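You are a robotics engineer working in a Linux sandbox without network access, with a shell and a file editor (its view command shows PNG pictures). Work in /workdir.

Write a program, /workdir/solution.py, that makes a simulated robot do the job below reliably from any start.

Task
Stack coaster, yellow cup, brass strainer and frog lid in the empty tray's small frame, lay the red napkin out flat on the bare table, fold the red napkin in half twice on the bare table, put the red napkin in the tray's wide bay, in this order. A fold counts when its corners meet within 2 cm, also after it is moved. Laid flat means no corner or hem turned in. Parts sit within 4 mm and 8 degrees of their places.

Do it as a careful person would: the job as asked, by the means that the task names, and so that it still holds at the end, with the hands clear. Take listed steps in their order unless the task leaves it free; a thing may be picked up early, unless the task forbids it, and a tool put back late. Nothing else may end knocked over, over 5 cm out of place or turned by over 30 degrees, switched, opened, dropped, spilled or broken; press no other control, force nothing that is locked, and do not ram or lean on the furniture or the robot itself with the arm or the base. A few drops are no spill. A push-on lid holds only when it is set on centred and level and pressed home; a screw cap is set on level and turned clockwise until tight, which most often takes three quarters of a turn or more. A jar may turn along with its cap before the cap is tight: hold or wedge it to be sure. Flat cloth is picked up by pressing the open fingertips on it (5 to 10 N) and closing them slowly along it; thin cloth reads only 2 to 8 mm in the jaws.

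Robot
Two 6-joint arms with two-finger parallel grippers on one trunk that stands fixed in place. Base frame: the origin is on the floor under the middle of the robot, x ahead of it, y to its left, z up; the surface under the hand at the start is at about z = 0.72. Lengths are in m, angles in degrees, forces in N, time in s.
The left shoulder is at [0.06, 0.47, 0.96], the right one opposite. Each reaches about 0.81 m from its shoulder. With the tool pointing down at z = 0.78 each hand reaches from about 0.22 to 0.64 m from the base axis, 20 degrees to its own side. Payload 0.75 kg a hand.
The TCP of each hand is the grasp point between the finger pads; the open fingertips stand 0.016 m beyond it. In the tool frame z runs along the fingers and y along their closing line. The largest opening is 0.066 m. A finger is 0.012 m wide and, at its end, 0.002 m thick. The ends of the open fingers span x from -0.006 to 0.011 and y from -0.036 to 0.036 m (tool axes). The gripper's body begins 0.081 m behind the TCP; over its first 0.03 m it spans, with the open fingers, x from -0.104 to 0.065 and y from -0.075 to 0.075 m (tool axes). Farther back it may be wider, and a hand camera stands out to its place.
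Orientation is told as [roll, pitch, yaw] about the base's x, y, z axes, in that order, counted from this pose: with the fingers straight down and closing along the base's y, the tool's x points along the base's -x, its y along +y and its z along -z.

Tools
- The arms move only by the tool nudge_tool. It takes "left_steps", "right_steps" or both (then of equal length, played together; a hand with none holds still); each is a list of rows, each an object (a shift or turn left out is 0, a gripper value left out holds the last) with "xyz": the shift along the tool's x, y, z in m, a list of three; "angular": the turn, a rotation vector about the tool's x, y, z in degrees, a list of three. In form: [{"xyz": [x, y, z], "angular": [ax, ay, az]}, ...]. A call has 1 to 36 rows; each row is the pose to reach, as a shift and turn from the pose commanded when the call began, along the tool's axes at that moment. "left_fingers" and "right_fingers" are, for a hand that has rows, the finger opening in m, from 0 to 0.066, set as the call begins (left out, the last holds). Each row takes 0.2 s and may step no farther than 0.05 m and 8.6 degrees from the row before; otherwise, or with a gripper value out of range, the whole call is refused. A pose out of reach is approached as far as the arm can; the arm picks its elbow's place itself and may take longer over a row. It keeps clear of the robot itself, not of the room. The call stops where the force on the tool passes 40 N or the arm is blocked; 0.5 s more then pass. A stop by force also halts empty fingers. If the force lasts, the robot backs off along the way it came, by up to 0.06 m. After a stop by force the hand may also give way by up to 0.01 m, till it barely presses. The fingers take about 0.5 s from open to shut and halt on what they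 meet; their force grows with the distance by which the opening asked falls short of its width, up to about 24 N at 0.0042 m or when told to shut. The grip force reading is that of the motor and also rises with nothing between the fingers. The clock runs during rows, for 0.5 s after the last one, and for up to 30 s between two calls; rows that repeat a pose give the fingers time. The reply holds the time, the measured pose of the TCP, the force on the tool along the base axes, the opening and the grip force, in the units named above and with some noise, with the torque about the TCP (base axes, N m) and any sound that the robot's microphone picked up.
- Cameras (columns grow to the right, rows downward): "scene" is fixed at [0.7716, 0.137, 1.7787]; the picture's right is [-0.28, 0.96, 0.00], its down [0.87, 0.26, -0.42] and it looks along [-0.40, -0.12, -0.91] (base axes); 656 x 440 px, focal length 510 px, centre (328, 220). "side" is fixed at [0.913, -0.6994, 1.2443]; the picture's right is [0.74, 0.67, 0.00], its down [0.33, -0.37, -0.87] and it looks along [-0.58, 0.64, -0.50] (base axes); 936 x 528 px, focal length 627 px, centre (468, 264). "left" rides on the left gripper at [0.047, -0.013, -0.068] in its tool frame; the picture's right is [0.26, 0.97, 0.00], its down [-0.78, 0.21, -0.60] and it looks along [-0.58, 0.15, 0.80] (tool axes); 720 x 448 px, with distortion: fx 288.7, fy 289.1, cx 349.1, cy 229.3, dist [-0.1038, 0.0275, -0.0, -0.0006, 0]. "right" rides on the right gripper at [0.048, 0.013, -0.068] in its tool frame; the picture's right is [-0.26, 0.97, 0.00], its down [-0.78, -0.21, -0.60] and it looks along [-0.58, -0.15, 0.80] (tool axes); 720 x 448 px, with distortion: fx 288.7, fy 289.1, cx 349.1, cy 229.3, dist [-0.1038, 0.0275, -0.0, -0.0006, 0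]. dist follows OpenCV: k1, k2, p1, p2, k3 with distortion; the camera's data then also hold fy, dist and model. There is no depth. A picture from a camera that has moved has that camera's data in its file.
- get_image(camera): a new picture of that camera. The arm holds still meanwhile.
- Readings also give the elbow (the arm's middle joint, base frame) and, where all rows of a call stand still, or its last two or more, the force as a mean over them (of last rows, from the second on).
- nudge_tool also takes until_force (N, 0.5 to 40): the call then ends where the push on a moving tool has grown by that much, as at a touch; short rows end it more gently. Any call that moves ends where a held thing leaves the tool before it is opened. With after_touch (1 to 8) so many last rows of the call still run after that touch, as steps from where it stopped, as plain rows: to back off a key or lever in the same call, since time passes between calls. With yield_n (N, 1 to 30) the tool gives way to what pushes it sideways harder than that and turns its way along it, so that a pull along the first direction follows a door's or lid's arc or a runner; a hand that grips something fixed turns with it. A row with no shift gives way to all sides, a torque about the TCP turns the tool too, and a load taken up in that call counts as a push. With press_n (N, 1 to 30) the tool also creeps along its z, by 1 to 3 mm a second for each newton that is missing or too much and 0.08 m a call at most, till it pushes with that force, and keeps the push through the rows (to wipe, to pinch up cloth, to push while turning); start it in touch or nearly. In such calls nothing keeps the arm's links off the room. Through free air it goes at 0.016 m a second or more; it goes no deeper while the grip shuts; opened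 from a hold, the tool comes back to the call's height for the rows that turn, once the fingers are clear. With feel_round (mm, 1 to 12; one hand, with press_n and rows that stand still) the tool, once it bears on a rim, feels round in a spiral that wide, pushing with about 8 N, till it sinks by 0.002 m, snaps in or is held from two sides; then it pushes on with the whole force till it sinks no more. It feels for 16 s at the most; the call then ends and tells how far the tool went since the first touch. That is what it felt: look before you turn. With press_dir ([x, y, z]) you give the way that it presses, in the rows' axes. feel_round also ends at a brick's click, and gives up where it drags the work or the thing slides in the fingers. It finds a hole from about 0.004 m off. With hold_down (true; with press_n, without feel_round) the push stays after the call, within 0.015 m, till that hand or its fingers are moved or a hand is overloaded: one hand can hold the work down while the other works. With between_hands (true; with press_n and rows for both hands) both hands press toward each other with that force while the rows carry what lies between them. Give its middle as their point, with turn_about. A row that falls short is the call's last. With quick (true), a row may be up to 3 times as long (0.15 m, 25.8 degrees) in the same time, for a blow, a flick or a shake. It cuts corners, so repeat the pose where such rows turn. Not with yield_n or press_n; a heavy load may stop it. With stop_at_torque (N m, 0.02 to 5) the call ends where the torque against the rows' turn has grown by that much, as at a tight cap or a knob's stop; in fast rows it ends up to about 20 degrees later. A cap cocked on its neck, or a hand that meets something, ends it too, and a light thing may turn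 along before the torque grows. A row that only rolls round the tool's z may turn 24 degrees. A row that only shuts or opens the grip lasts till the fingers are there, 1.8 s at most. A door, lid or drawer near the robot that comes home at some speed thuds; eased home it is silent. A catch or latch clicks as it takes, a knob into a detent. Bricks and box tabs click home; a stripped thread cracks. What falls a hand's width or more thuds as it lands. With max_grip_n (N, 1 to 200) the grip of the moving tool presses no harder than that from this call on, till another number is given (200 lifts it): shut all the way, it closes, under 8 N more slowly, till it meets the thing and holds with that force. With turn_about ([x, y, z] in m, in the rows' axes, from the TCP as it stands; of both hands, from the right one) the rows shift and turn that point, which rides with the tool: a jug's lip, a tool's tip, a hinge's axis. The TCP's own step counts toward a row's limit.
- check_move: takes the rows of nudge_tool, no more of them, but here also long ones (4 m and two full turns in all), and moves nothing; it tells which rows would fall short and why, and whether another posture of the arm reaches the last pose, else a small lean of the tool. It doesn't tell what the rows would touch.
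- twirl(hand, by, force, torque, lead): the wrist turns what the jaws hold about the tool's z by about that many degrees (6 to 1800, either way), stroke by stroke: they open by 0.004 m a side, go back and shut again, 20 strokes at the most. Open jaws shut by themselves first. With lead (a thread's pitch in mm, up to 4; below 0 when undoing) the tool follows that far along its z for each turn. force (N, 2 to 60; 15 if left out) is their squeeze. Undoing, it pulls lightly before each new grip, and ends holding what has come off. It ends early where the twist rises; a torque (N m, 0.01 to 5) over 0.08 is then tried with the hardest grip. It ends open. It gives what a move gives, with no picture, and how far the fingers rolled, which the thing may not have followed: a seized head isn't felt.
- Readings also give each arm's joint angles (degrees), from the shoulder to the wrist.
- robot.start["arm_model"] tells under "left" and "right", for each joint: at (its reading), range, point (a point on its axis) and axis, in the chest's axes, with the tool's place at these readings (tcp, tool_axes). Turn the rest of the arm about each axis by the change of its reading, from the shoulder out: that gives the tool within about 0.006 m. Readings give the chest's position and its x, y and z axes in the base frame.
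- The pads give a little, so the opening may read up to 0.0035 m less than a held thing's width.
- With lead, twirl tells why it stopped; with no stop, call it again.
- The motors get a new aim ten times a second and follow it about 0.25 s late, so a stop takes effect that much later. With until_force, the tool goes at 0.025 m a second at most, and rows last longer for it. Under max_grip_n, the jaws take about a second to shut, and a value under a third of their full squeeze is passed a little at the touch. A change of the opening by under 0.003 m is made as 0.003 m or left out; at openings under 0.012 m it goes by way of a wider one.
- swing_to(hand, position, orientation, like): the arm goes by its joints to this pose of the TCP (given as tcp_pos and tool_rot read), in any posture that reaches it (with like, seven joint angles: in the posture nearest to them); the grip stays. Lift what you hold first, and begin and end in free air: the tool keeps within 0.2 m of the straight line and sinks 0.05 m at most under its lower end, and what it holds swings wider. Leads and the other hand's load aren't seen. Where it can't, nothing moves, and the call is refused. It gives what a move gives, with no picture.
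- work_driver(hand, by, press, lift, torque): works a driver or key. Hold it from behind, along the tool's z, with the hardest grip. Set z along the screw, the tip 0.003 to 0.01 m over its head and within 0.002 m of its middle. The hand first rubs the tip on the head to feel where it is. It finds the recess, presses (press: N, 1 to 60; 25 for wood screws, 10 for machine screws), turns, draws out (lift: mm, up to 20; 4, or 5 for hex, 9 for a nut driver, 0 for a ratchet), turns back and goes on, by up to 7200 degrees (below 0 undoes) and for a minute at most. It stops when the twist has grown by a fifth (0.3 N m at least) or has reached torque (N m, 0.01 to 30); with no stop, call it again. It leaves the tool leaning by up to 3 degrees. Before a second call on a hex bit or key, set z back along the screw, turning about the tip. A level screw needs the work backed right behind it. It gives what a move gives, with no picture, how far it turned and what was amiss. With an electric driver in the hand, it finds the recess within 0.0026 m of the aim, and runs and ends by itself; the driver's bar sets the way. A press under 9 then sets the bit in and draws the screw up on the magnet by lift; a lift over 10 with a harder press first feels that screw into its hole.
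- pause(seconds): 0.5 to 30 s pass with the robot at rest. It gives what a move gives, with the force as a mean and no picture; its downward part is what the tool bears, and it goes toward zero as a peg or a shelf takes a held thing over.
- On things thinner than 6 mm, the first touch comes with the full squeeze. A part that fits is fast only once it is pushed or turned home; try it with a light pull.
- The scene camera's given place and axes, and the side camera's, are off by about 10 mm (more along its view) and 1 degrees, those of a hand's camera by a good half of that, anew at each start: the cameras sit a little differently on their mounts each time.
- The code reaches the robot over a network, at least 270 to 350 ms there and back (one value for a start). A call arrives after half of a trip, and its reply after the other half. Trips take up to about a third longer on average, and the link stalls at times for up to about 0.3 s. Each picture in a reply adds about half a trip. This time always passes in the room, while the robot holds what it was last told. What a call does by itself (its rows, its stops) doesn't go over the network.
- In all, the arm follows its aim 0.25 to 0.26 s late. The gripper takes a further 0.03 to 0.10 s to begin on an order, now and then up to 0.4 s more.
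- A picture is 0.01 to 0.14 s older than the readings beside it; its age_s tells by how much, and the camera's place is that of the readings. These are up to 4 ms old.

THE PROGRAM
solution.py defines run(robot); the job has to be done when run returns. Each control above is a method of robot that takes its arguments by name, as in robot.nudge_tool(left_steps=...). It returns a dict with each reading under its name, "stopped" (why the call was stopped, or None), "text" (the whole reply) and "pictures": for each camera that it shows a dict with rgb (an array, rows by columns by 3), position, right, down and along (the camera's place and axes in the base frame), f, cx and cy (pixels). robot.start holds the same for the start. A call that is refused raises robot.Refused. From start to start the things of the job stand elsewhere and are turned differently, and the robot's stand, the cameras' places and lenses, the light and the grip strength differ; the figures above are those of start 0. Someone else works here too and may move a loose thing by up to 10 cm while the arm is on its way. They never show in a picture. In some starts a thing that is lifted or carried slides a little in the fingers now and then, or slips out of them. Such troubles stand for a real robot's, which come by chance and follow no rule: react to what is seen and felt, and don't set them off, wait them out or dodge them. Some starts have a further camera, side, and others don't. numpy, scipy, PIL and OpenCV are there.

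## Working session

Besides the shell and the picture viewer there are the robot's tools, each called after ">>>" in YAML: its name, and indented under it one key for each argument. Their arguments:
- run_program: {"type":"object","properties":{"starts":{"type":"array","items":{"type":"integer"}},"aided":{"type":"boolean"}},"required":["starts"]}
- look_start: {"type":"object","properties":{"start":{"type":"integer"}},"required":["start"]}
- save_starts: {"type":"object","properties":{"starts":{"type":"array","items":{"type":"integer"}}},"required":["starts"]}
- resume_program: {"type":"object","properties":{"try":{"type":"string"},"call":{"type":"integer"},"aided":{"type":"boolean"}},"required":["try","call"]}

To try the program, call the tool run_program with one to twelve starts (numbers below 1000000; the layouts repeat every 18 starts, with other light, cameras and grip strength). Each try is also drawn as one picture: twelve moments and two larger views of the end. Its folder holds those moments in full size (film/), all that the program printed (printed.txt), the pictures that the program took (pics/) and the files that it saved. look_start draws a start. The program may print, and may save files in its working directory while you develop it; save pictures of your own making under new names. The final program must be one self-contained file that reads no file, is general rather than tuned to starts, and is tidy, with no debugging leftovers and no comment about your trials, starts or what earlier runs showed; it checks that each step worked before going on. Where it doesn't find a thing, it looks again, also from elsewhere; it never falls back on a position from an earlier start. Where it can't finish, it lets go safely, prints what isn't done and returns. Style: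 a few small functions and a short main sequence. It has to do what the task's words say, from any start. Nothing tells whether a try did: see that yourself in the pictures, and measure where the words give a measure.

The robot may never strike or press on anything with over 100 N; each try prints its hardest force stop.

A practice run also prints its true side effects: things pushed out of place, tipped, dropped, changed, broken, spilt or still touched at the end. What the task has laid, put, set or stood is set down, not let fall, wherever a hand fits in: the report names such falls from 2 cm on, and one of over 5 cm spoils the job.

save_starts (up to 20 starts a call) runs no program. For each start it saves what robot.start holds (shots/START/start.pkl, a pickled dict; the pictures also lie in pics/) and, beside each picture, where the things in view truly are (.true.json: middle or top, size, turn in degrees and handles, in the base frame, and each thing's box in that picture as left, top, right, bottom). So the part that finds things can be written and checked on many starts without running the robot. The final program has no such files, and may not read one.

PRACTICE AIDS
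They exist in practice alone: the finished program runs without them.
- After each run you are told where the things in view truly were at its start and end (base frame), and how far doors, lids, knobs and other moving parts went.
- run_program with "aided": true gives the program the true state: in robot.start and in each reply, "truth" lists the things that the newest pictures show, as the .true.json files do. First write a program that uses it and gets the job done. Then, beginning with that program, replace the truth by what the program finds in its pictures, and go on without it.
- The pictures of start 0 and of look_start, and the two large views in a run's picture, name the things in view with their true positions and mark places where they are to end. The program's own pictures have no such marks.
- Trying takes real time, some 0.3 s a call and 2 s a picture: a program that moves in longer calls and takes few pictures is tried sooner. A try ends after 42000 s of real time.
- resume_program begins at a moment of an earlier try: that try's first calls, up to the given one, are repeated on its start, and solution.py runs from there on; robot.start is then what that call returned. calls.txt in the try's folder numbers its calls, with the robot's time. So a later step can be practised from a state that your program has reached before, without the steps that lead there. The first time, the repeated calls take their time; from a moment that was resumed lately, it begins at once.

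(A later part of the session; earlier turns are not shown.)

```bash
cd /workdir && cat src/a_base.py src/b1_room.py src/b2_robot.py
```

```text
"""Stacks a guest tea set in its tray, then lays out, folds and stows the napkin.

The scene camera finds things and checks each step; the hand cameras calibrate the arms
and measure close up. A hand's pose is that of the point between its fingertips.
Lengths are in metres and angles in degrees unless a comment says otherwise.
"""
import copy

import cv2
import numpy as np
from scipy import ndimage
from scipy.optimize import least_squares
from scipy.spatial.transform import Rotation

TABLE = 0.72                 # height of the table top
TIP = 0.016                  # fingertips beyond the TCP
OPEN = 0.066                 # largest finger opening
UP = np.array([0.0, 0.0, 1.0])


class Trouble(Exception):
    """A step that could not be done."""


# ---------------------------------------------------------------- geometry

def turn(vector):
    """Rotation matrix of a rotation vector in radians."""
    return cv2.Rodrigues(np.asarray(vector, float))[0]


def frame(rotation=np.eye(3), position=(0, 0, 0)):
    pose = np.eye(4)
    pose[:3, :3], pose[:3, 3] = rotation, position
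    return pose


def level(position, yaw=0.0):
    return frame(turn(UP * np.radians(yaw)), position)


def hand_pose(tip, yaw=0.0, lean=0.0):
    """Fingers down, closing across the heading yaw and leaning toward it."""
    return level(tip, yaw) @ frame(turn([0, -np.radians(lean), 0]) @ np.diag([-1.0, 1, -1]))


def aimed(target, yaw, lean, away):
    """A hand pose at a distance from the target, which then shows clear of the fingers in its camera."""
    return hand_pose(target, yaw, lean) @ frame(position=[0.3 * away - 0.014, 0, -away])


def shifted(pose, by):
    return frame(position=by) @ pose


def nudged(pose, change):
    """The pose after a shift and a turn (radians) about its own origin."""
    return frame(turn(change[3:]) @ pose[:3, :3], pose[:3, 3] + change[:3])


def apply(pose, points):
    return np.asarray(points) @ pose[:3, :3].T + pose[:3, 3]


def gap(a, b):
    """Shift and rotation vector (radians) from pose a to pose b, in base axes."""
    return b[:3, 3] - a[:3, 3], Rotation.from_matrix(b[:3, :3] @ a[:3, :3].T).as_rotvec()


def between(a, b, share):
    shift, spin = gap(a, b)
    return frame(turn(spin * share) @ a[:3, :3], a[:3, 3] + shift * share)


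def norm(v):
    return np.linalg.norm(v, axis=-1)


def dot(a, b):
    return np.sum(a * b, axis=-1)


def unit(v):
    return v / (norm(v)[..., None] + 1e-12)


def heading(v):
    return np.degrees(np.arctan2(v[1], v[0]))


def toward(yaw):
    return np.array([np.cos(np.radians(yaw)), np.sin(np.radians(yaw)), 0.0])


def wrap(angle, period=360):
    return (angle + period / 2) % period - period / 2


def at_height(point, height):
    return np.array([point[0], point[1], TABLE + height])


# ---------------------------------------------------------------- keeping clear

def hand_balls():
    """Balls that enclose a hand, fingers first: x, y, z and radius in its frame, and the side it opens to."""
    fingers = [(0, side * r / 2, -back, r, side) for back, r in ((.03, .009), (.055, .015), (.08, .021))
               for side in (-1, 1)]
    rail = [(x, y, -.11, .017, 0) for x in (-.015, .015) for y in (-.06, -.03, 0, .03, .06)]
    camera = [(x, y, -.093, .016, 0) for x in (.04, .053) for y in (-.012, .012)]
    rest = [(-.05, 0, -.125, .025, 0), (-.085, 0, -.125, .028, 0), (-.085, 0, -.15, .025, 0),
            (0, 0, -.15, .04, 0), (0, 0, -.19, .04, 0)]
    return np.array(fingers + rail + camera + rest)


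class Room:
    """What the arms must keep clear of, and how far poses fail to."""

    BALLS = hand_balls()
    RADII = np.r_[BALLS[:, 3], [.04] * 5]
    MARGIN = 0.007

    def __init__(self):
        self.boxes, self.edge = {}, None
        self.put("platform", [-.04, 0, .81], [.218, .62, .05])

    def put(self, name, middle, half, yaw=0.0):
        self.boxes[name] = (level(middle, yaw), np.array(half))

    def top_near(self, point, radius):
        """The height of the tallest thing on the table within a radius of a point."""
        return max([TABLE] + [pose[2, 3] + half[2] for pose, half in self.boxes.values() if norm(
            np.maximum(np.abs((point - pose[:3, 3]) @ pose[:3, :2]) - half[:2], 0)) <= radius])

    def bare(self, points, margin):
        """Whether all points lie on the bare table, with a margin to its edge and to the things on it."""
        return all(point[0] > self.edge + margin and self.top_near(point, margin) == TABLE for point in points)

    def arm_strain(self, arm, poses, width):
        """For a stack of poses: the centres of the arm's balls, and by how much each limit is passed."""
        elbow, wrist, angles = arm.posture(poses)
        local = self.BALLS[:, :3] + np.outer(self.BALLS[:, 4], [0, width / 2, 0])
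        hand = np.einsum("nij,kj->nki", poses[:, :3, :3], local) + poses[:, None, :3, 3]
        balls = np.hstack([hand, wrist[:, None] + (elbow - wrist)[:, None] * np.linspace(0, 1, 5)[:, None]])
        span = norm(wrist - arm.shoulder)[:, None]
        down, aside = angles[:, 1:2] * np.cos(np.radians(angles[:, :1])), angles[:, 1:2] * np.sin(np.radians(angles[:, :1]))
        over = [span - 0.57, 0.2 - span, (np.abs(angles[:, 1:]) - [118, 162]) / 500, (29 - down - np.hypot(aside, 10)) / 500,
                (TABLE + self.MARGIN + self.RADII - balls[..., 2])[:, 6:]]
        for pose, half in self.boxes.values():
            beyond = np.abs((balls - pose[:3, 3]) @ pose[:3, :3]) - half
            over.append(self.RADII + self.MARGIN - norm(np.maximum(beyond, 0)) - np.minimum(beyond.max(-1), 0))
        return balls, np.hstack(over)

    def strain(self, poses, widths):
        """By how much each limit is passed, for stacks of poses of one or both arms."""
        parts = [self.arm_strain(arm, poses[arm], widths[arm]) for arm in poses]
        over = [part[1] for part in parts]
        if len(parts) == 2:
            apart = norm(parts[0][0][:, :, None] - parts[1][0][:, None]) - self.RADII - self.RADII[:, None]
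            over.append(1.5 * self.MARGIN - apart.min(-1))
        return np.maximum(np.hstack(over), 0)

    def ease(self, goals, widths, give, change=None):
        """Poses near the goals that pass no limit, the change that leads to them and the strain left.

        give tells, for each arm that may yield, how readily it does: the shift, then the turns
        about its heading, its closing line and the vertical.
        """
        scale = np.concatenate([np.r_[[g[0]] * 3, np.radians(g[1:])] for g in give.values()])
        last = np.zeros(len(scale)) if change is None else change
        change, probes = last, np.vstack([np.zeros(len(scale)), np.eye(len(scale)) * 0.01])

        def varied(changes):
            poses = {arm: np.repeat(goal[None], len(changes), 0) for arm, goal in goals.items()}
            for arm, part in zip(give, np.split(changes * scale, len(give), 1)):
                axes = level([0, 0, 0], heading(goals[arm][:3, 1]) - 90)[:3, :3]
                tilt, spin = (Rotation.from_rotvec(part[:, 3:] * share @ axes.T) for share in ([1, 1, 0], [0, 0, 1]))
                poses[arm][:, :3, :3] = (spin * tilt).as_matrix() @ goals[arm][:3, :3]
                poses[arm][:, :3, 3] += part[:, :3]
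            return poses

        for count in range(30):
            over = self.strain(varied(change + probes), widths) / 0.001
            slope = (over[1:] - over[0]) / 0.01
            step = np.linalg.solve(slope @ slope.T + np.eye(len(scale)), -slope @ over[0] - change + 0.5 * last)
            if norm(step) < 0.01:
                break
            change = change + step / max(1, norm(step) / (0.5 * 0.85 ** count))
        poses = varied(change[None])
        return {arm: poses[arm][0] for arm in give}, change, self.strain(poses, widths).max()


# ---------------------------------------------------------------- the robot

# How readily a hand yields, as Room.ease takes it.
FREE = (0.01, 15, 15, 15)    # empty, in the air
HELD = (0, 15, 20, 15)       # with cloth in its fingers
LEVEL = (0, 0, 15, 4)        # both fingertips at one height


class Arm:
    """Kinematics of one arm, with its lag and the errors that its readings do not show."""

    JOINTS = [0, 1, 3, 4, 5, 6]
    # Spread of the errors: joint zeros (radians), base shift, camera shift and turn.
    SPREAD = np.array([.012, .008, .008, .04, .04, .05] + [.006] * 3 + [.004] * 3 + [.008] * 3)
    # How far friction lets each joint trail its command.
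    PLAY = np.radians([.15, .65, .42, .1, .12, .1])

    def __init__(self, side, start):
        model, chest = start["arm_model"][side], np.array(start["chest position"])
        self.side = side
        self.zero = np.radians(model["at"])[self.JOINTS]
        self.limits = np.radians(model["range"])[self.JOINTS]
        self.points = np.array(model["point"])[self.JOINTS] + chest
        self.axes = unit(np.array(model["axis"])[self.JOINTS])
        tool = Rotation.from_matrix(np.array(model["tool_axes"]).T).as_matrix()
        self.tool = frame(tool, model["tcp"] + chest) @ frame(position=UP * TIP)
        self.shoulder = self.points[1]
        self.error, self.wood = np.zeros(len(self.SPREAD)), None
        self.floor = 0.0             # how high the fingertips seem to be when they touch the table
        self.note(start)
        self.play = np.zeros(6)
        self.take_stock()

    def note(self, reply):
        angles = Rotation.from_euler("xyz", reply[self.side + "_tool_rot"], degrees=True)
        tcp = frame(angles.as_matrix() @ np.diag([-1.0, 1, -1]), reply[self.side + "_tcp_pos"])
        self.read = tcp @ frame(position=UP * TIP)
        self.joints = self.solve(self.read, np.radians(reply[self.side + "_joint angles"])[self.JOINTS])[0]
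        self.width = reply[self.side + "_grip_width"]

    def take_stock(self):
        """Counts what the hand has missed so far as done, so that the next move makes up for it."""
        self.sent = self.chain(self.joints + self.play)[0]

    def chain(self, joints):
        """The hand's pose, and a point and the axis of each joint."""
        pose, points, axes = np.eye(4), [], []
        for point, axis, angle in zip(self.points, self.axes, joints - self.zero):
            points.append(apply(pose, point))
            axes.append(pose[:3, :3] @ axis)
            spin = turn(axis * angle)
            pose = pose @ frame(spin, point - spin @ point)
        return pose @ self.tool, np.array(points), np.array(axes)

    def solve(self, pose, joints):
        """Joint angles near the given ones for a pose, and how far they miss it."""
        for _ in range(25):
            now, points, axes = self.chain(joints)
            miss = np.concatenate(gap(now, pose))
            if norm(miss) < 2e-5:
                break
            slope = np.hstack([np.cross(axes, now[:3, 3] - points), axes]).T
            step = slope.T @ np.linalg.solve(slope @ slope.T + 1e-4 * np.eye(6), miss)
            joints = np.clip(joints + step / max(1, 2 * norm(step)), *self.limits.T)
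        return joints, norm(miss)

    def posture(self, poses):
        """For a stack of hand poses: elbows, wrists, and the wrist's swing, bend and roll in degrees."""
        fingers = poses[:, :3, 2]
        wrist = poses[:, :3, 3] - 0.216 * fingers
        span = norm(wrist - self.shoulder)[:, None]
        out = (wrist - self.shoulder) / span
        hinge = unit(np.cross(UP, out))
        along = (span ** 2 + 0.306 ** 2 - 0.3 ** 2) / (2 * span)
        elbow = self.shoulder + out * along + np.cross(out, hinge) * np.sqrt(np.maximum(0.306 ** 2 - along ** 2, 0))
        fore = unit(wrist - elbow)
        axis = unit(np.cross(fore, fingers))
        swing = np.arctan2(dot(np.cross(hinge, axis), fore), dot(hinge, axis))
        roll = np.arctan2(dot(np.cross(axis, poses[:, :3, 1]), fingers), dot(axis, poses[:, :3, 1]))
        return elbow, wrist, np.degrees([swing, np.arccos(np.clip(dot(fore, fingers), -1, 1)), roll]).T

    def halfway(self, a, b):
        """A pose between two, on the way round that the wrist can roll."""
        outward = np.array([heading(pose[:3, 3] - self.shoulder) for pose in (a, b)])
        first, last = outward + wrap([heading(pose[:3, 1]) - 90 for pose in (a, b)] - outward)
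        half = np.r_[0, 0, 0, UP * np.radians(last - first) / 2]
        return between(nudged(a, half), nudged(b, -half), 0.5)

    def true_pose(self, joints, error):
        return shifted(self.chain(joints + error[:6])[0], error[6:9])

    @property
    def pose(self):
        return self.true_pose(self.joints, self.error)

    @property
    def tip(self):
        return self.pose[:3, 3]

    def pressing(self, force):
        """The options that make a call press straight down."""
        return {"press_n": force, "press_dir": (-self.pose[2, :3]).tolist()}

    def outline(self):
        """Centres and radii of balls that cover the whole arm."""
        elbow, wrist, _ = self.posture(self.pose[None])
        links = np.vstack([np.linspace(wrist[0], elbow[0], 12), np.linspace(elbow[0], self.shoulder, 10)])
        hand = Room.BALLS[:, :3] + np.outer(Room.BALLS[:, 4], [0, self.width / 2, 0])
        tips = [(0, side * self.width / 2, -back) for side in (-1, 1) for back in (.005, .017, .042)]
        return (np.vstack([apply(self.pose, np.vstack([hand, tips])), links]),
                np.r_[Room.BALLS[:, 3], [.005, .007, .012] * 2, [.03] * 12, [.045] * 10])

    def lead(self, poses):
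        """Commands that take the hand truly through the poses, each with the joints' share of play."""
        joints, anchor, play, last, out = self.joints, self.joints, self.play, self.sent, []
        for pose in poses:
            joints = self.solve(shifted(pose, -self.error[6:9]), joints + self.error[:6])[0] - self.error[:6]
            moved = np.abs(joints - anchor) > 0.001
            play = np.where(moved, self.PLAY * np.sign(joints - anchor), play)
            anchor = np.where(moved, joints, anchor)
            command = self.chain(anchor + play)[0]
            shift, spin = gap(last, command)
            last = between(last, command, 1 / max(1, norm(shift) / 0.046, norm(spin) / 0.11))
            out.append((last, play))
        return out

    def row(self, command):
        """The step from the last command to this one, as nudge_tool takes it."""
        step = frame(position=UP * TIP) @ np.linalg.inv(self.sent) @ command @ frame(position=-UP * TIP)
        return {"xyz": step[:3, 3].tolist(),
                "angular": Rotation.from_matrix(step[:3, :3]).as_rotvec(degrees=True).tolist()}


class Rig:
    """Both arms and the cameras."""

    def __init__(self, robot):
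        self.robot = robot
        self.left, self.right = Arm("left", robot.start), Arm("right", robot.start)
        self.arms = (self.left, self.right)
        self.room, self.stand = Room(), Stand()

    def look(self, arm=None):
        """A new picture from a hand's camera, or else from the scene camera."""
        mount = arm or self.stand
        picture = self.robot.get_image(camera=mount.side)["pictures"][mount.side]
        return View(picture, mount, [other for other in self.arms if other is not arm])

    def ease(self, stations, give, grip=None, alone=False):
        """The stations, changed so as to keep clear and in reach, and the worst strain that is left."""
        eased, change, worst = [], None, 0.0
        widths = {arm: arm.width if grip is None or arm not in stations[0] else grip for arm in self.arms}
        for goals in stations:
            others = {} if alone else now(self.arms)
            poses, change, strain = self.room.ease({**others, **goals}, widths, {arm: give for arm in goals}, change)
            eased.append(poses)
            worst = max(worst, strain)
        return eased, worst

    def steer(self, *stations, give=HELD, **options):
        """A move on which the hands turn aside as far as they must, and pass by a station that stops them."""
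        way = fill([now(stations[0]), *stations], 0.04, 12)
        way, strain = self.ease(way, give, options.get("grip"))
        if strain > Room.MARGIN:
            raise Trouble("no clear way for the arms")
        for attempt in range(3):
            if self.move(*way, **options):
                return True
            reached = np.argmin([sum(norm(arm.tip - goal[:3, 3]) for arm, goal in goals.items()) for goals in way])
            way = way[reached + 2:] or way[-1:]
        return False

    def travel(self, goals, over=0.13, give=FREE, speed=0.17, **options):
        """Takes the hands up to a height over the table, across and down to their goals."""
        def raised(pose):
            return shifted(pose, UP * max(0, TABLE + over - pose[2, 3]))

        first, last = ({arm: raised(poses[arm]) for arm in goals} for poses in (now(goals), goals))
        halfway = {arm: arm.halfway(first[arm], last[arm]) for arm in goals}
        return self.steer(first, halfway, last, goals, give=give, speed=speed, **options)

    def move(self, *stations, speed=0.14, grip=None, free=True, **options):
        """Takes the hands through stations, each a pose for every moving arm. True unless stopped.

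        What a free move misses, the next one makes up for; not so where a touch may hold it back.
        """
        arms = list(stations[0])
        dense = fill([now(arms), *stations], 0.2 * speed, 5.0)
        plans = {arm: arm.lead([station[arm] for station in dense]) for arm in arms}
        for first in range(0, len(dense), 27):
            part = {arm: plan[first:first + 27] for arm, plan in plans.items()}
            if not self.send({arm: [arm.row(pose) for pose, _ in plan] for arm, plan in part.items()}, grip, options):
                return False
            for arm, plan in part.items():
                arm.sent, arm.play = plan[-1]
        for arm in arms:
            if free:
                arm.take_stock()
        return True

    def send(self, rows, grip, options):
        call = dict(options)
        for arm in rows:
            call[arm.side + "_steps"] = rows[arm]
            if grip is not None:
                call[arm.side + "_fingers"] = float(grip)
        try:
            reply = self.robot.nudge_tool(**call)
        except self.robot.Refused as refusal:
            raise Trouble(f"a move was refused ({refusal})")
        short = bool(reply["stopped"]) or "out of reach" in reply["text"]
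        for arm in self.arms:
            arm.note(reply)
            if arm in rows and (short or "press_n" in options):
                arm.take_stock()
        return not short

    def lower(self, goals, hover=0.005, within=0.0012, point=(0, 0, 0)):
        """Stops over the goals to correct what a point of the hand misses, then goes down. False if held up."""
        def off(arm):
            return norm(apply(arm.pose - goals[arm], point)[:2]) > within

        if not self.move(lifted(goals, hover), speed=0.045):
            return False
        for _ in range(4):
            if arms := list(filter(off, goals)):
                self.move({arm: shifted(goals[arm], UP * (arm.tip[2] - goals[arm][2, 3] - .0005)) for arm in arms})
        return self.move(goals, speed=0.02, free=False) and all(arm.tip[2] < goals[arm][2, 3] + .004 for arm in goals)

    def stay(self, arms, rows=1, grip=None, **options):
        self.send({arm: [{"xyz": [0, 0, 0]}] * rows for arm in arms}, grip, options)

    def press(self, arm, force, rows, grip=None, **options):
        self.stay([arm], rows, grip, **arm.pressing(force), **options)


def now(arms):
    return {arm: arm.pose for arm in arms}


def lifted(poses, height):
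    return {arm: shifted(pose, UP * height) for arm, pose in poses.items()}


def fill(stations, shift, spin):
    """The stations after the first, with more between them so that no step exceeds shift or spin."""
    dense = []
    for last, goals in zip(stations, stations[1:]):
        gaps = [gap(last[arm], goals[arm]) for arm in goals]
        count = max(1, int(np.ceil(max(max(norm(s) / shift, np.degrees(norm(r)) / spin) for s, r in gaps))))
        dense += [{arm: between(last[arm], goals[arm], (k + 1) / count) for arm in goals} for k in range(count)]
    return dense
```

```bash
cd /workdir && cat src/f_cloth.py src/g_lay.py
```

```text
# ---------------------------------------------------------------- seeing and gripping the napkin

SIDE = 0.268                 # length of a hem as it lies
HOLD = 0.121                 # half the distance between two hands that hold a hem by its corners


class Outline:
    """The napkin's outline in a square area of a picture, taken to lie at a height over the table."""

    def __init__(self, view, middle, half, height=0.003):
        cell = max(0.0007, half / 280)
        points = grid(middle[:2] - half, middle[:2] + half, cell, height)
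        tints, seen = view.from_above(points)
        red = ndimage.binary_opening(seen & (tints[..., 0] - tints[..., 1] > .4))
        rims = cv2.findContours(red.astype(np.uint8), cv2.RETR_EXTERNAL, cv2.CHAIN_APPROX_NONE)[0]
        rim = max(rims, key=cv2.contourArea, default=np.zeros((1, 1, 2), np.int32))
        column, row = rim[:, 0].T
        run = np.r_[0, np.cumsum(norm(np.diff(points[row, column], axis=0)))]
        even = np.searchsorted(run, np.arange(0, run[-1] + 1e-6, 0.001)).clip(0, len(run) - 1)
        self.rim = points[row, column][even]
        self.real = ndimage.binary_erosion(seen, iterations=4)[row, column][even]
        self.area = cv2.contourArea(rim) * cell ** 2
        self.middle = points[cv2.fillPoly(np.zeros(red.shape, np.uint8), [rim], 1) > 0].mean(0)

    def tips(self, span=22, widest=125):
        """Its corners, each a point and the heading into the cloth, as judged over span mm of rim."""
        back, ahead = (unit(np.roll(self.rim, step, 0) - self.rim) for step in (span, -span))
        sharp = np.where(np.cross(ahead, back)[:, 2] > 0, dot(back, ahead), -1)
        peaks = (sharp == ndimage.maximum_filter1d(sharp, 2 * span, mode="wrap")) & (sharp > np.cos(np.radians(widest)))
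        found = []
        for index in np.flatnonzero(peaks & ndimage.minimum_filter1d(self.real, span, mode="wrap")):
            near, inward = np.take(self.rim, index + np.arange(-6, 7), 0, mode="wrap"), back[index] + ahead[index]
            found.append((near[np.argmin(near @ inward)], heading(inward)))
        return found

    def tip_near(self, point, within, **options):
        """The corner that is nearest to a point, or None."""
        near = [tip for tip in self.tips(**options) if norm((tip[0] - point)[:2]) < within]
        return min(near, key=lambda tip: norm((tip[0] - point)[:2]), default=None)

    def corners(self, yaw):
        """Its outermost points near left, near right, far right and far left, as seen along a heading."""
        return np.array([self.rim[np.argmax(self.rim @ toward(yaw + 135 + 90 * k))] for k in range(4)])


def overview(rig, height=0.003):
    """The napkin's outline in the scene picture."""
    return Outline(look_over(rig), np.array([rig.room.edge + .2, TRAY.place[1] - .3]), 0.5, height)


def pinch_pose(tip, inward, bite, yaw, lean):
    """The fingertips on the table either side of a corner, reaching in from its tip as far as the bite."""
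    pose = hand_pose([0, 0, 0], yaw, lean)
    end = apply(pose, np.outer(np.linspace(-.006, .011, 18), [1, 0, 0]))
    low = end[:, 2].min()
    return shifted(pose, at_height(tip + toward(inward) * (bite - max(end[end[:, 2] < low + .003] @ toward(inward))), -low))


def stance(rig, arm, tip, inward, width=0.05, bite=0.023, lean=10, outward=False):
    """What the easiest pinch of a corner costs, and its pose as a function of the corner's place."""
    options = [(2 * abs(turn_) + abs(tilt - lean), inward + 180 * outward + turn_, tilt)
               for turn_ in range(-30, 31, 5) for tilt in range(-20, 51, 5)]
    poses = np.array([pinch_pose(tip, inward, bite, yaw, tilt) for _, yaw, tilt in options])
    over = rig.room.arm_strain(arm, poses, width)[1].max(1)
    brink = poses[:, 0, 3] - np.abs(poses[:, 0, 1]) * width / 2 < rig.room.edge
    costs = np.array([cost for cost, *_ in options]) + 3000 * np.maximum(over + .003, 0) + NO_WAY * (brink | (over > .005))
    return costs.min(), lambda place: pinch_pose(place, inward, bite, *options[costs.argmin()][1:])


def has_cloth(*arms):
    return all(.0006 < arm.width < .012 for arm in arms)


def close_ups(rig, corners, width):
    """Looks at a corner with each hand, and returns where they truly are; None if one is not there."""
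    rig.travel({arm: aimed(at_height(tip, 0), yaw, -5, .08) for arm, (tip, yaw) in corners.items()}, over=.1, grip=width)
    found = {arm: Outline(rig.look(arm), tip, .07).tip_near(tip, .03) for arm, (tip, _) in corners.items()}
    return found if all(found.values()) else None


def sweep(rig, goals, width):
    """Sets the open fingertips on the table and shuts them on the cloth between them."""
    rig.steer(lifted(goals, .03), give=(0.003, 10, 10, 5), grip=width, max_grip_n=200)
    rig.lower(goals, hover=.014, within=.002)
    for arm in goals:
        rig.press(arm, 6, 3)
        arm.floor = np.clip(arm.tip[2] - goals[arm][2, 3] + .001, -.005, .002)
        for force in (6, 4, 3):
            if arm.width > .012:
                rig.press(arm, force, 2, grip=0)
    return has_cloth(*goals)


def pinch_corners(rig, corners):
    """Takes a corner of a single layer in each hand."""
    found = close_ups(rig, {arm: (tip, heading(stance(rig, arm, tip, inward)[1](tip)[:3, 1]) - 90)
                            for arm, (tip, inward) in corners.items()}, 0.05)
    if found is None:
        return False
    plans = {arm: stance(rig, arm, found[arm][0], corners[arm][1]) for arm in found}
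    return all(cost < NO_WAY for cost, _ in plans.values()) and sweep(
        rig, {arm: pose(found[arm][0]) for arm, (_, pose) in plans.items()}, 0.05)


def let_go(rig, arms, width=0.045):
    rig.stay(arms, grip=width)
    rig.steer(lifted(now(arms), .05), give=FREE, speed=0.08)


def hem(rig, middle, yaw, ahead, height, lean=10, half=HOLD):
    """Both hands holding a hem across a heading, ahead of a point and at a height."""
    return {arm: hand_pose(at_height(middle + toward(yaw) * ahead + toward(yaw + 90) * half * sign, height + arm.floor),
                           yaw - 45 * sign, lean) for arm, sign in zip(rig.arms, (1, -1))}


# ---------------------------------------------------------------- laying the napkin out

def lay_site(room):
    """Where the middle of the flat napkin's near hem is to lie."""
    x = max(room.edge + .03, .29)
    free = [y for y in np.arange(DISH.place[1], TRAY.place[1], .005)
            if room.bare([at_height([x + ahead, y], 0) for ahead in np.arange(0, SIDE, .02)], 0.005)]
    margin = min(SIDE / 2 + .05, (free[-1] - free[0]) / 2)
    return at_height([x, np.clip(0, free[0] + margin, free[-1] - margin)], 0)


def take_wad(rig, arm, wad, yaw):
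    """Pinches a wad of the heaped napkin lightly, at about this heading."""
    options = [(abs(turn_) + lean, hand_pose(wad, yaw + turn_, lean)) for turn_ in range(-70, 71, 10) for lean in range(0, 41, 5)]
    over = rig.room.arm_strain(arm, np.array([pose for _, pose in options]), .06)[1].max(1)
    goal = options[np.argmin([cost for cost, _ in options] + 1e4 * np.maximum(over + .008, 0))][1]
    rig.travel({arm: shifted(goal, UP * .07)}, grip=.06, max_grip_n=12)
    if rig.room.top_near(wad, 0) > TABLE and not still_there(DISH, rig.look(arm)):
        return False
    rig.lower({arm: goal}, hover=.035, within=.002)
    rig.press(arm, 6, 3)
    rig.press(arm, 6, 1, grip=0)
    return arm.width > .002


def draw_out(rig, site):
    """Draws the napkin low out of the dish and away from the robot, so that two corners trail flat behind."""
    arm, yaw = rig.right, DISH.yaw + 90
    if take_wad(rig, arm, at_height(overview(rig, .02).middle + toward(yaw - 10) * .043, .008), yaw):
        far = min(site[0] + .17, .52)
        reach = arm.shoulder[1] + np.sqrt(.69 ** 2 - (far - arm.shoulder[0]) ** 2)
        y = min(TRAY.place[1] - .225, reach, max(DISH.place[1] + .31, site[0] - .31))
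        start, bend, end = arm.tip, at_height([site[0] + .075, y], .065), at_height([far, y], .05)
        turned_by = heading(arm.pose[:3, 1]) - 90 - yaw
        way = [(at_height(start, .07), yaw), (at_height(.6 * start + .4 * bend, .08), 95), (bend - [0, .04, 0], 88),
               (bend + [.025, -.01, 0], 70), (end, 50), (at_height(end, .015), 50)]
        rig.steer(*[{arm: hand_pose(tip, heading_ + turned_by, 10)} for tip, heading_ in way], speed=0.1, free=False)
    let_go(rig, [arm])


def flat_corners(outline):
    """The napkin's corners if it lies flat, with each of them sharp; else None."""
    corners = outline.corners(wrap(cv2.minAreaRect(outline.rim[:, :2].astype(np.float32))[2], 90))
    sides, diagonals = (norm(corners - np.roll(corners, step, 0)) for step in (1, 2))
    sharp = all(outline.tip_near(corner, .008, span=16, widest=115) for corner in corners)
    return corners if sharp and sides.min() > .24 and diagonals.min() > .355 and outline.area > .064 else None


def right_corner(rig, outline):
    """The corner for the right hand: on the bare table, in its reach and farthest to the near right. Or None."""
    tips = [tip for tip in outline.tips(widest=110) if rig.room.bare([tip[0]], .012) and stance(rig, rig.right, *tip)[0] < NO_WAY]
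    return max(tips, key=lambda tip: tip[0] @ toward(-98), default=None)


def take_in_turn(rig, outline, corner):
    """Pinches the right corner, pulls the near hem straight by it, and pinches the corner at the hem's other end."""
    left, right = rig.arms
    other = outline.rim[np.argmax(outline.rim @ toward(heading(corner[0] - outline.middle) - 85))]
    if not pinch_corners(rig, {right: corner}):
        return False
    way = min(heading(right.tip - other), -55)
    goal = at_height(other + toward(way) * max(norm(right.tip - other), .25), .025)
    goal[2] += rig.room.top_near(goal, .05) - TABLE
    rig.steer(lifted(now([right]), goal[2] - right.tip[2]), {right: hand_pose(goal, way + 135, 10)}, speed=0.08)
    corner = Outline(rig.look(), other, .12).tip_near(other, .06)
    return bool(corner) and pinch_corners(rig, {left: (corner[0], heading(right.tip - corner[0]) + 45)}) and has_cloth(right)


def spread(rig, site):
    """Lifts the napkin by the two held corners and lays it down from its far hem to the site."""
    far = min(.345, .675 - site[0])
    rig.steer(lifted(now(rig.arms), .04), speed=0.08)
    rig.steer(hem(rig, site, 0, .08, .15), hem(rig, site, 0, .2, .31, 35), hem(rig, site, 0, far, .30, 55),
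              give=(0.003, 15, 20, 15), free=False)
    rig.steer(*[hem(rig, site, 0, *station) for station in ((far - .005, .245, 55), (.205, .21, 35), (.125, .16, 20),
                                                            (.055, .08), (.012, .025))],
              give=(0.002, 15, 20, 15), speed=0.1, free=False)
    rig.steer(hem(rig, site, 0, .002, .006), speed=0.06, free=False)


def trails_flat(rig, site):
    """Whether the napkin lies stretched out beyond the hands, with both far corners sharp."""
    outline = Outline(rig.look(), site + [SIDE / 2, 0, 0], .22)
    far = [outline.tip_near(site + [.25, side * SIDE / 2, 0], .05, span=16, widest=115) for side in (1, -1)]
    return all(far) and norm(far[0][0] - far[1][0]) > .25 and all(
        norm(tip - arm.tip) > .236 for (tip, _), arm in zip(far, rig.arms))


def lay_out(rig):
    """Lays the napkin out flat and returns its corners."""
    for attempt in range(5):
        outline = overview(rig)
        if flat_corners(outline) is not None:
            return flat_corners(outline)
        corner = norm((outline.middle - DISH.place)[:2]) > .08 and right_corner(rig, outline)
        if not corner:
            draw_out(rig, lay_site(rig.room))
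            continue
        site = lay_site(rig.room)
        for _ in range(3 * take_in_turn(rig, outline, corner)):
            spread(rig, site)
            if not has_cloth(*rig.arms) or trails_flat(rig, site):
                break
        let_go(rig, rig.arms)
    raise Trouble("the napkin does not lie flat")
```

```bash
cd /workdir && cat src/h_fold.py
```

```text
# ---------------------------------------------------------------- folding the napkin
P = {}


class Strip:
    """A frame along the open edge of the once folded napkin, from near to far; mirrored if side is -1."""

    def __init__(self, origin, yaw, side):
        self.origin, self.yaw, self.side = at_height(origin, 0), yaw, side
        self.along, self.across = toward(yaw), toward(self.heading(90))

    def heading(self, yaw):
        return self.yaw + self.side * yaw

    def at(self, along, across, height=0.0):
        return self.origin + self.along * along + self.across * across + UP * height

    def arms(self, rig):
        """The arm on the open side and the arm on the crease's side."""
        return rig.arms[::self.side]

    def local(self, points):
        return (points - self.origin) @ np.c_[self.along, self.across]


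def plan_strip(rig):
    """The place for the first fold from which the hands reach all further steps most easily."""
    def cost(strip):
        opener, creaser = strip.arms(rig)
        reaches = [(opener, .255, -.15, .63, .75), (opener, .255, -.014, .55, .71), (opener, .134, .08, .47, .58),
                   (creaser, .014, .055, .63, .765), (creaser, .014, -.014, .55, .71), (creaser, .134, -.226, .47, .58)]
        return sum((max(0, norm((strip.at(along, across) - arm.shoulder)[:2]) - easy) / (hard - easy)) ** 3
                   for arm, along, across, easy, hard in reaches) + (strip.yaw / 150) ** 2 - strip.side / 15

    def fits(strip):
        edges = [[strip.at(along, across) for along in np.linspace(0, SIDE, 9)] for across in (0, -.126, .055)]
        tops = [rig.room.top_near(point, margin) for edge, margin in zip(edges, (.035, .043, .005)) for point in edge]
        return (min(edges[0][0][0], edges[1][0][0]) > max(rig.room.edge + .018, .265) and max(tops) == TABLE
                and middle_grips(rig, strip, np.array(edges)[:2, 3:6:2])[1] < .0005)

    strips = [Strip([x, y], yaw, side) for x in rig.room.edge + np.arange(.02, .11, .01) for yaw in range(-30, 31, 5)
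              for y in np.arange(DISH.place[1] + .1, TRAY.place[1] - .16, .01) for side in (1, -1)]
    strip = next(filter(fits, sorted(strips, key=cost)), None)
    if strip is None:
        raise Trouble("no room on the table to fold the napkin")
    return strip


def hang_and_land(rig, start, strip):
    """Lifts the held hem, turns it to the strip and draws the napkin's lower half onto the table there."""
    middle, yaw = strip.at(SIDE / 2, 0), strip.heading(-90)
    first, last = start + [.05, 0, 0], middle - toward(yaw) * .06
    turning = [hem(rig, first + (last - first) * [share, share ** 2, 0], yaw * share, 0, .29)
               for share in np.linspace(1 / 6, 1, 6)]
    rig.steer(lifted(now(rig.arms), .04), hem(rig, start, 0, .03, .18), *turning, give=(0.002, 15, 20, 15), free=False)
    rig.steer(hem(rig, middle, yaw, -.055, .27, half=HOLD + P.get('pull', .007)), give=(0.001, 15, 20, 15), speed=0.05, free=False)
    half = norm(rig.left.tip - rig.right.tip) / 2 - P.get('slack', 0)
    rig.steer(*[hem(rig, middle, yaw, *station, half) for station in ((-.05, .245, 10), (0, .22, 10), (.07, .195, -20))],
              give=(0.001, 15, 20, 15), speed=0.1)
    return half


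def lower_corners(rig, guesses, within):
    """The corners that lie on the table under the hands, each from the nearest camera that shows it."""
    views, found = [rig.look(arm) for arm in (*rig.arms, None)], []
    for guess in guesses:
        tips = (Outline(view, guess, within + .03, .002).tip_near(guess, within, span=16, widest=115)
                for view in sorted(views, key=lambda view: norm(view.pose[:3, 3] - guess)))
        found.append(next(filter(None, tips), [guess])[0])
    return np.array(found)


def fold_once(rig, corners):
    """Folds the flat napkin in half and returns the strip's frame."""
    strip, yaw = plan_strip(rig), heading(corners[0] - corners[1]) - 90
    if not pinch_corners(rig, {rig.left: (corners[0], yaw - 45), rig.right: (corners[1], yaw + 45)}):
        return None
    half = hang_and_land(rig, corners[:2].mean(0), strip)
    ends = [strip.at(SIDE, 0), strip.origin][::strip.side]
    for within, way in ((.06, [(.09, .18, 0), (.153, .097, 10), (.133, .105, 10)]), (.06, [(.093, .095, 0), (.05, .068, -15)]),
                        (.025, [(.031, .043, 0), (P.get('s1', .012), P.get('z1', .014), 10)])):
        ends = lower_corners(rig, ends, within)
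        rig.steer(*[hem(rig, ends.mean(0), heading(ends[0] - ends[1]) - 90, *station, half) for station in way],
                  give=(.006 * (within > .05), 15, 20, 15), speed=within + .01)
    let_go(rig, rig.arms)
    far, near = ends[::strip.side]
    return Strip(near, heading(far - near), strip.side)


def long_side(rig, strip, sign, along):
    """The rim of the open side (sign 1) or of the crease (-1) in the strip's frame, as the hand on that side sees it."""
    arm = strip.arms(rig)[sign < 0]
    park(rig, [strip.arms(rig)[sign > 0]])
    rig.travel({arm: aimed(strip.at(along, sign * .055 - .065), strip.heading(-90 * sign), 0, .09)}, over=.07, grip=.06)
    outline = Outline(rig.look(arm), strip.at(along, -.065), .12, .0035 - .0015 * sign)
    rim = strip.local(outline.rim[outline.real])
    return rim[sign * (rim[:, 1] + .065) > .025]


def rim_points(strip, rim, middle, spread):
    """Two points on a long side's rim, this far either way from a place along it."""
    near = rim[np.abs(rim[:, 0] - middle) < spread + .008]
    if len(near) < 40:
        raise Trouble("the folded napkin is not where it was laid")
    line = np.polyfit(*near.T, 1)
    return np.array([strip.at(along, np.polyval(line, along), .002) for along in (middle - spread, middle + spread)])


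def middle_of(rig, strip, sign):
    """Two points on the rim of a long side, evenly about its middle."""
    near, far, between_ = (long_side(rig, strip, sign, along) for along in (.015, SIDE - .015, SIDE / 2))
    ends = [max(rim, key=lambda point: point @ [way, .3 * sign], default=[0])[0] for rim, way in ((near, -1), (far, 1))]
    HAS.setdefault('ends', []).append(mm(ends))
    return rim_points(strip, between_, np.mean(ends) + P.get('mid', .008), .027)


def rim_pose(strip, sign, points, inset, lean):
    """A hand that leans in over a long side, with the lowest corners of its fingertips just inside two points."""
    inward = heading(points[1] - points[0]) - 90 * sign * strip.side
    return hand_pose(points.mean(0) + toward(inward) * inset, inward, lean) @ frame(position=[-.011, 0, 0])


def press_crease(rig, strip, points):
    """Presses the strip's crease flat."""
    arm = strip.arms(rig)[1]
    for along in (0, -.09, .09):
        goal = {arm: rim_pose(strip, -1, points + unit(points[1] - points[0]) * along, .005, 15)}
        if rig.ease([goal, lifted(goal, .035)], LEVEL, .045)[1] > .002:
            continue
        rig.steer(lifted(goal, .035), give=LEVEL, grip=.045)
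        rig.steer(goal, give=LEVEL, speed=0.04, free=False)
        rig.press(arm, 10, 4)
        rig.steer(lifted(goal, .035))


def land(rig, arm, goal):
    """Presses the open fingertips on the cloth, again and again until they are centred on the goal."""
    aim = goal
    for attempt in range(4):
        rig.move(lifted({arm: aim}, .03))
        rig.move({arm: aim}, speed=0.04, free=False)
        rig.press(arm, P.get('f', 10), 3)
        miss = (arm.tip - goal[:3, 3]) * [1, 1, 0]
        if abs(miss @ goal[:3, 1]) < .0012 and norm(miss) < .003:
            break
        aim = shifted(aim, -miss)


def middle_grips(rig, strip, sides):
    """Both hands' poses at the ends of the strip's middle line, and their strain. Only well inside do hems come along."""
    poses = {arm: rim_pose(strip, sign, points, inset, 30)
             for arm, sign, points, inset in zip(strip.arms(rig), (1, -1), sides, (P.get('in', .022), P.get('inc', .008)))}
    (goals,), strain = rig.ease([poses], (0, 0, 15, 2), OPEN)
    return goals, strain


def pinch_middle(rig, strip, sides):
    """Pinches the strip's middle line at either end, so widely that both layers rise between the fingers."""
    opener, creaser = strip.arms(rig)
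    goals = middle_grips(rig, strip, sides)[0]
    rig.travel(lifted(goals, .04), over=.06, grip=.064, max_grip_n=200)
    for arm in goals:
        land(rig, arm, goals[arm])
    for width in (.04, .02):
        rig.stay(rig.arms, 2, grip=width, **opener.pressing(P.get('f', 10)))
    rig.stay(rig.arms, 1, grip=0, **(opener.pressing(6) if P.get('fin') else {}))
    return has_cloth(opener, creaser)


def lane(room, side):
    """The point where the second fold is laid down, after a draw toward the robot."""
    x = max(room.edge + .05, .31)
    free = [y for y in np.arange(-.2, .2, .005) if room.bare([at_height([x + ahead, y], 0) for ahead in (0, .1, .2)], .045)]
    return at_height([x, np.clip(.03 * (side < 0), free[0] + .06, free[-1] - .06)], 0)


def fold_again(rig, strip, sides=None):
    """Lifts the strip by its middle and draws it onto the table doubled. Returns the open corner."""
    if sides is None:
        press_crease(rig, strip, rim_points(strip, long_side(rig, strip, -1, SIDE / 2), SIDE / 2, .08))
        sides = [middle_of(rig, strip, sign) for sign in (-1, 1)][::-1]
        save(rig, 'once', strip=(strip.origin, strip.yaw, strip.side), sides=sides)
    if not pinch_middle(rig, strip, sides):
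        return None
    held, end = now(rig.arms), lane(rig.room, strip.side)
    line = rig.left.tip - rig.right.tip
    start = level(at_height(rig.right.tip + line / 2, 0), heading(line) - 90)

    def hands(ahead, height, tilt):
        moved = {arm: level(end + [ahead, 0, height]) @ np.linalg.inv(start) @ pose for arm, pose in held.items()}
        return {arm: nudged(pose, [0, 0, 0, 0, -np.radians(tilt), 0]) for arm, pose in moved.items()}

    rig.steer(lifted(held, .05), lifted(held, .14), speed=0.08)
    rig.steer(hands(.22, .15, 10), hands(.22, .125, 10), speed=0.1)
    rig.steer(hands(.165, .095, 10), hands(.11, .08, 15), hands(.055, .055, 20), hands(0, .02, 25), speed=0.06)
    rig.stay(rig.arms, grip=.025)
    rig.steer({arm: shifted(arm.pose, [-.005, 0, .03]) for arm in rig.arms}, speed=0.05)
    rig.steer(lifted(now(rig.arms), .05), give=FREE)
    return end + [.115, .07 * strip.side, 0]


def open_corner(rig, guess, outward):
    """Where the outermost hems at the folded napkin's open corner meet, as the left hand sees it."""
    rig.travel({rig.left: aimed(at_height(guess, 0), outward, -5, .09)}, over=.1, grip=.064)
    outline = Outline(rig.look(rig.left), guess, .08, .006)
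    rim = outline.rim[outline.real]
    if outline.area < .001:
        raise Trouble("the folded napkin is not where it was laid")
    rim = rim[norm(rim - rim[np.argmax(rim @ toward(outward))]) < .045]
    return at_height(sum(way * max(rim @ way) for way in (toward(outward + 45), toward(outward - 45))), 0)


def lift_packet(rig, guess, outward):
    """Gathers the four corners in the left hand and lifts the folded napkin by them."""
    arm, corner = rig.left, open_corner(rig, guess, outward)
    if not sweep(rig, {arm: stance(rig, arm, corner, outward + 180, .064, P.get('bite', .034), 0, True)[1](corner)}, .064):
        return False
    grip, inward = arm.pose, -toward(outward)
    rig.steer(*[{arm: shifted(grip, UP * rise + inward * back)} for rise, back in ((.04, 0), (.13, .03), (.22, .07))],
              free=False)
    return has_cloth(arm)


def lay_packet(rig, corner, yaw):
    """Draws the hanging napkin down along a heading, so that its open corner comes to lie at this point."""
    arm = rig.left

    def hand(back, height, lean):
        return {arm: hand_pose(corner - toward(yaw) * back + UP * height, yaw, lean)}

    rig.steer(hand(.21, .22, 0), free=False)
    rig.steer(hand(.2, .17, 0), hand(.16, .145, 15), hand(.095, .115, 15), hand(.033, .055, 25), speed=0.1, free=False)
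    rig.steer(hand(0, .012, 25), speed=0.05)
    held = has_cloth(arm)
    let_go(rig, [arm], .04)
    return held


def gather(rig, guess, outward):
    """Evens the folded napkin's corners: lifts it by them and lays it on the table again."""
    park(rig, [rig.right])
    return lift_packet(rig, guess, outward) and lay_packet(rig, at_height(guess, 0), outward)


def stow(rig, guess, outward):
    """Lays the folded napkin in the tray's wide bay."""
    corner, yaw = apply(TRAY.pose, [.066, -.022, .007]), TRAY.yaw - 45
    if not lift_packet(rig, guess, outward):
        return False
    rig.steer(lifted(now([rig.left]), .09), {rig.left: hand_pose(corner - toward(yaw) * .12 + UP * .31, yaw, 15)}, free=False)
    return lay_packet(rig, corner, yaw)
```

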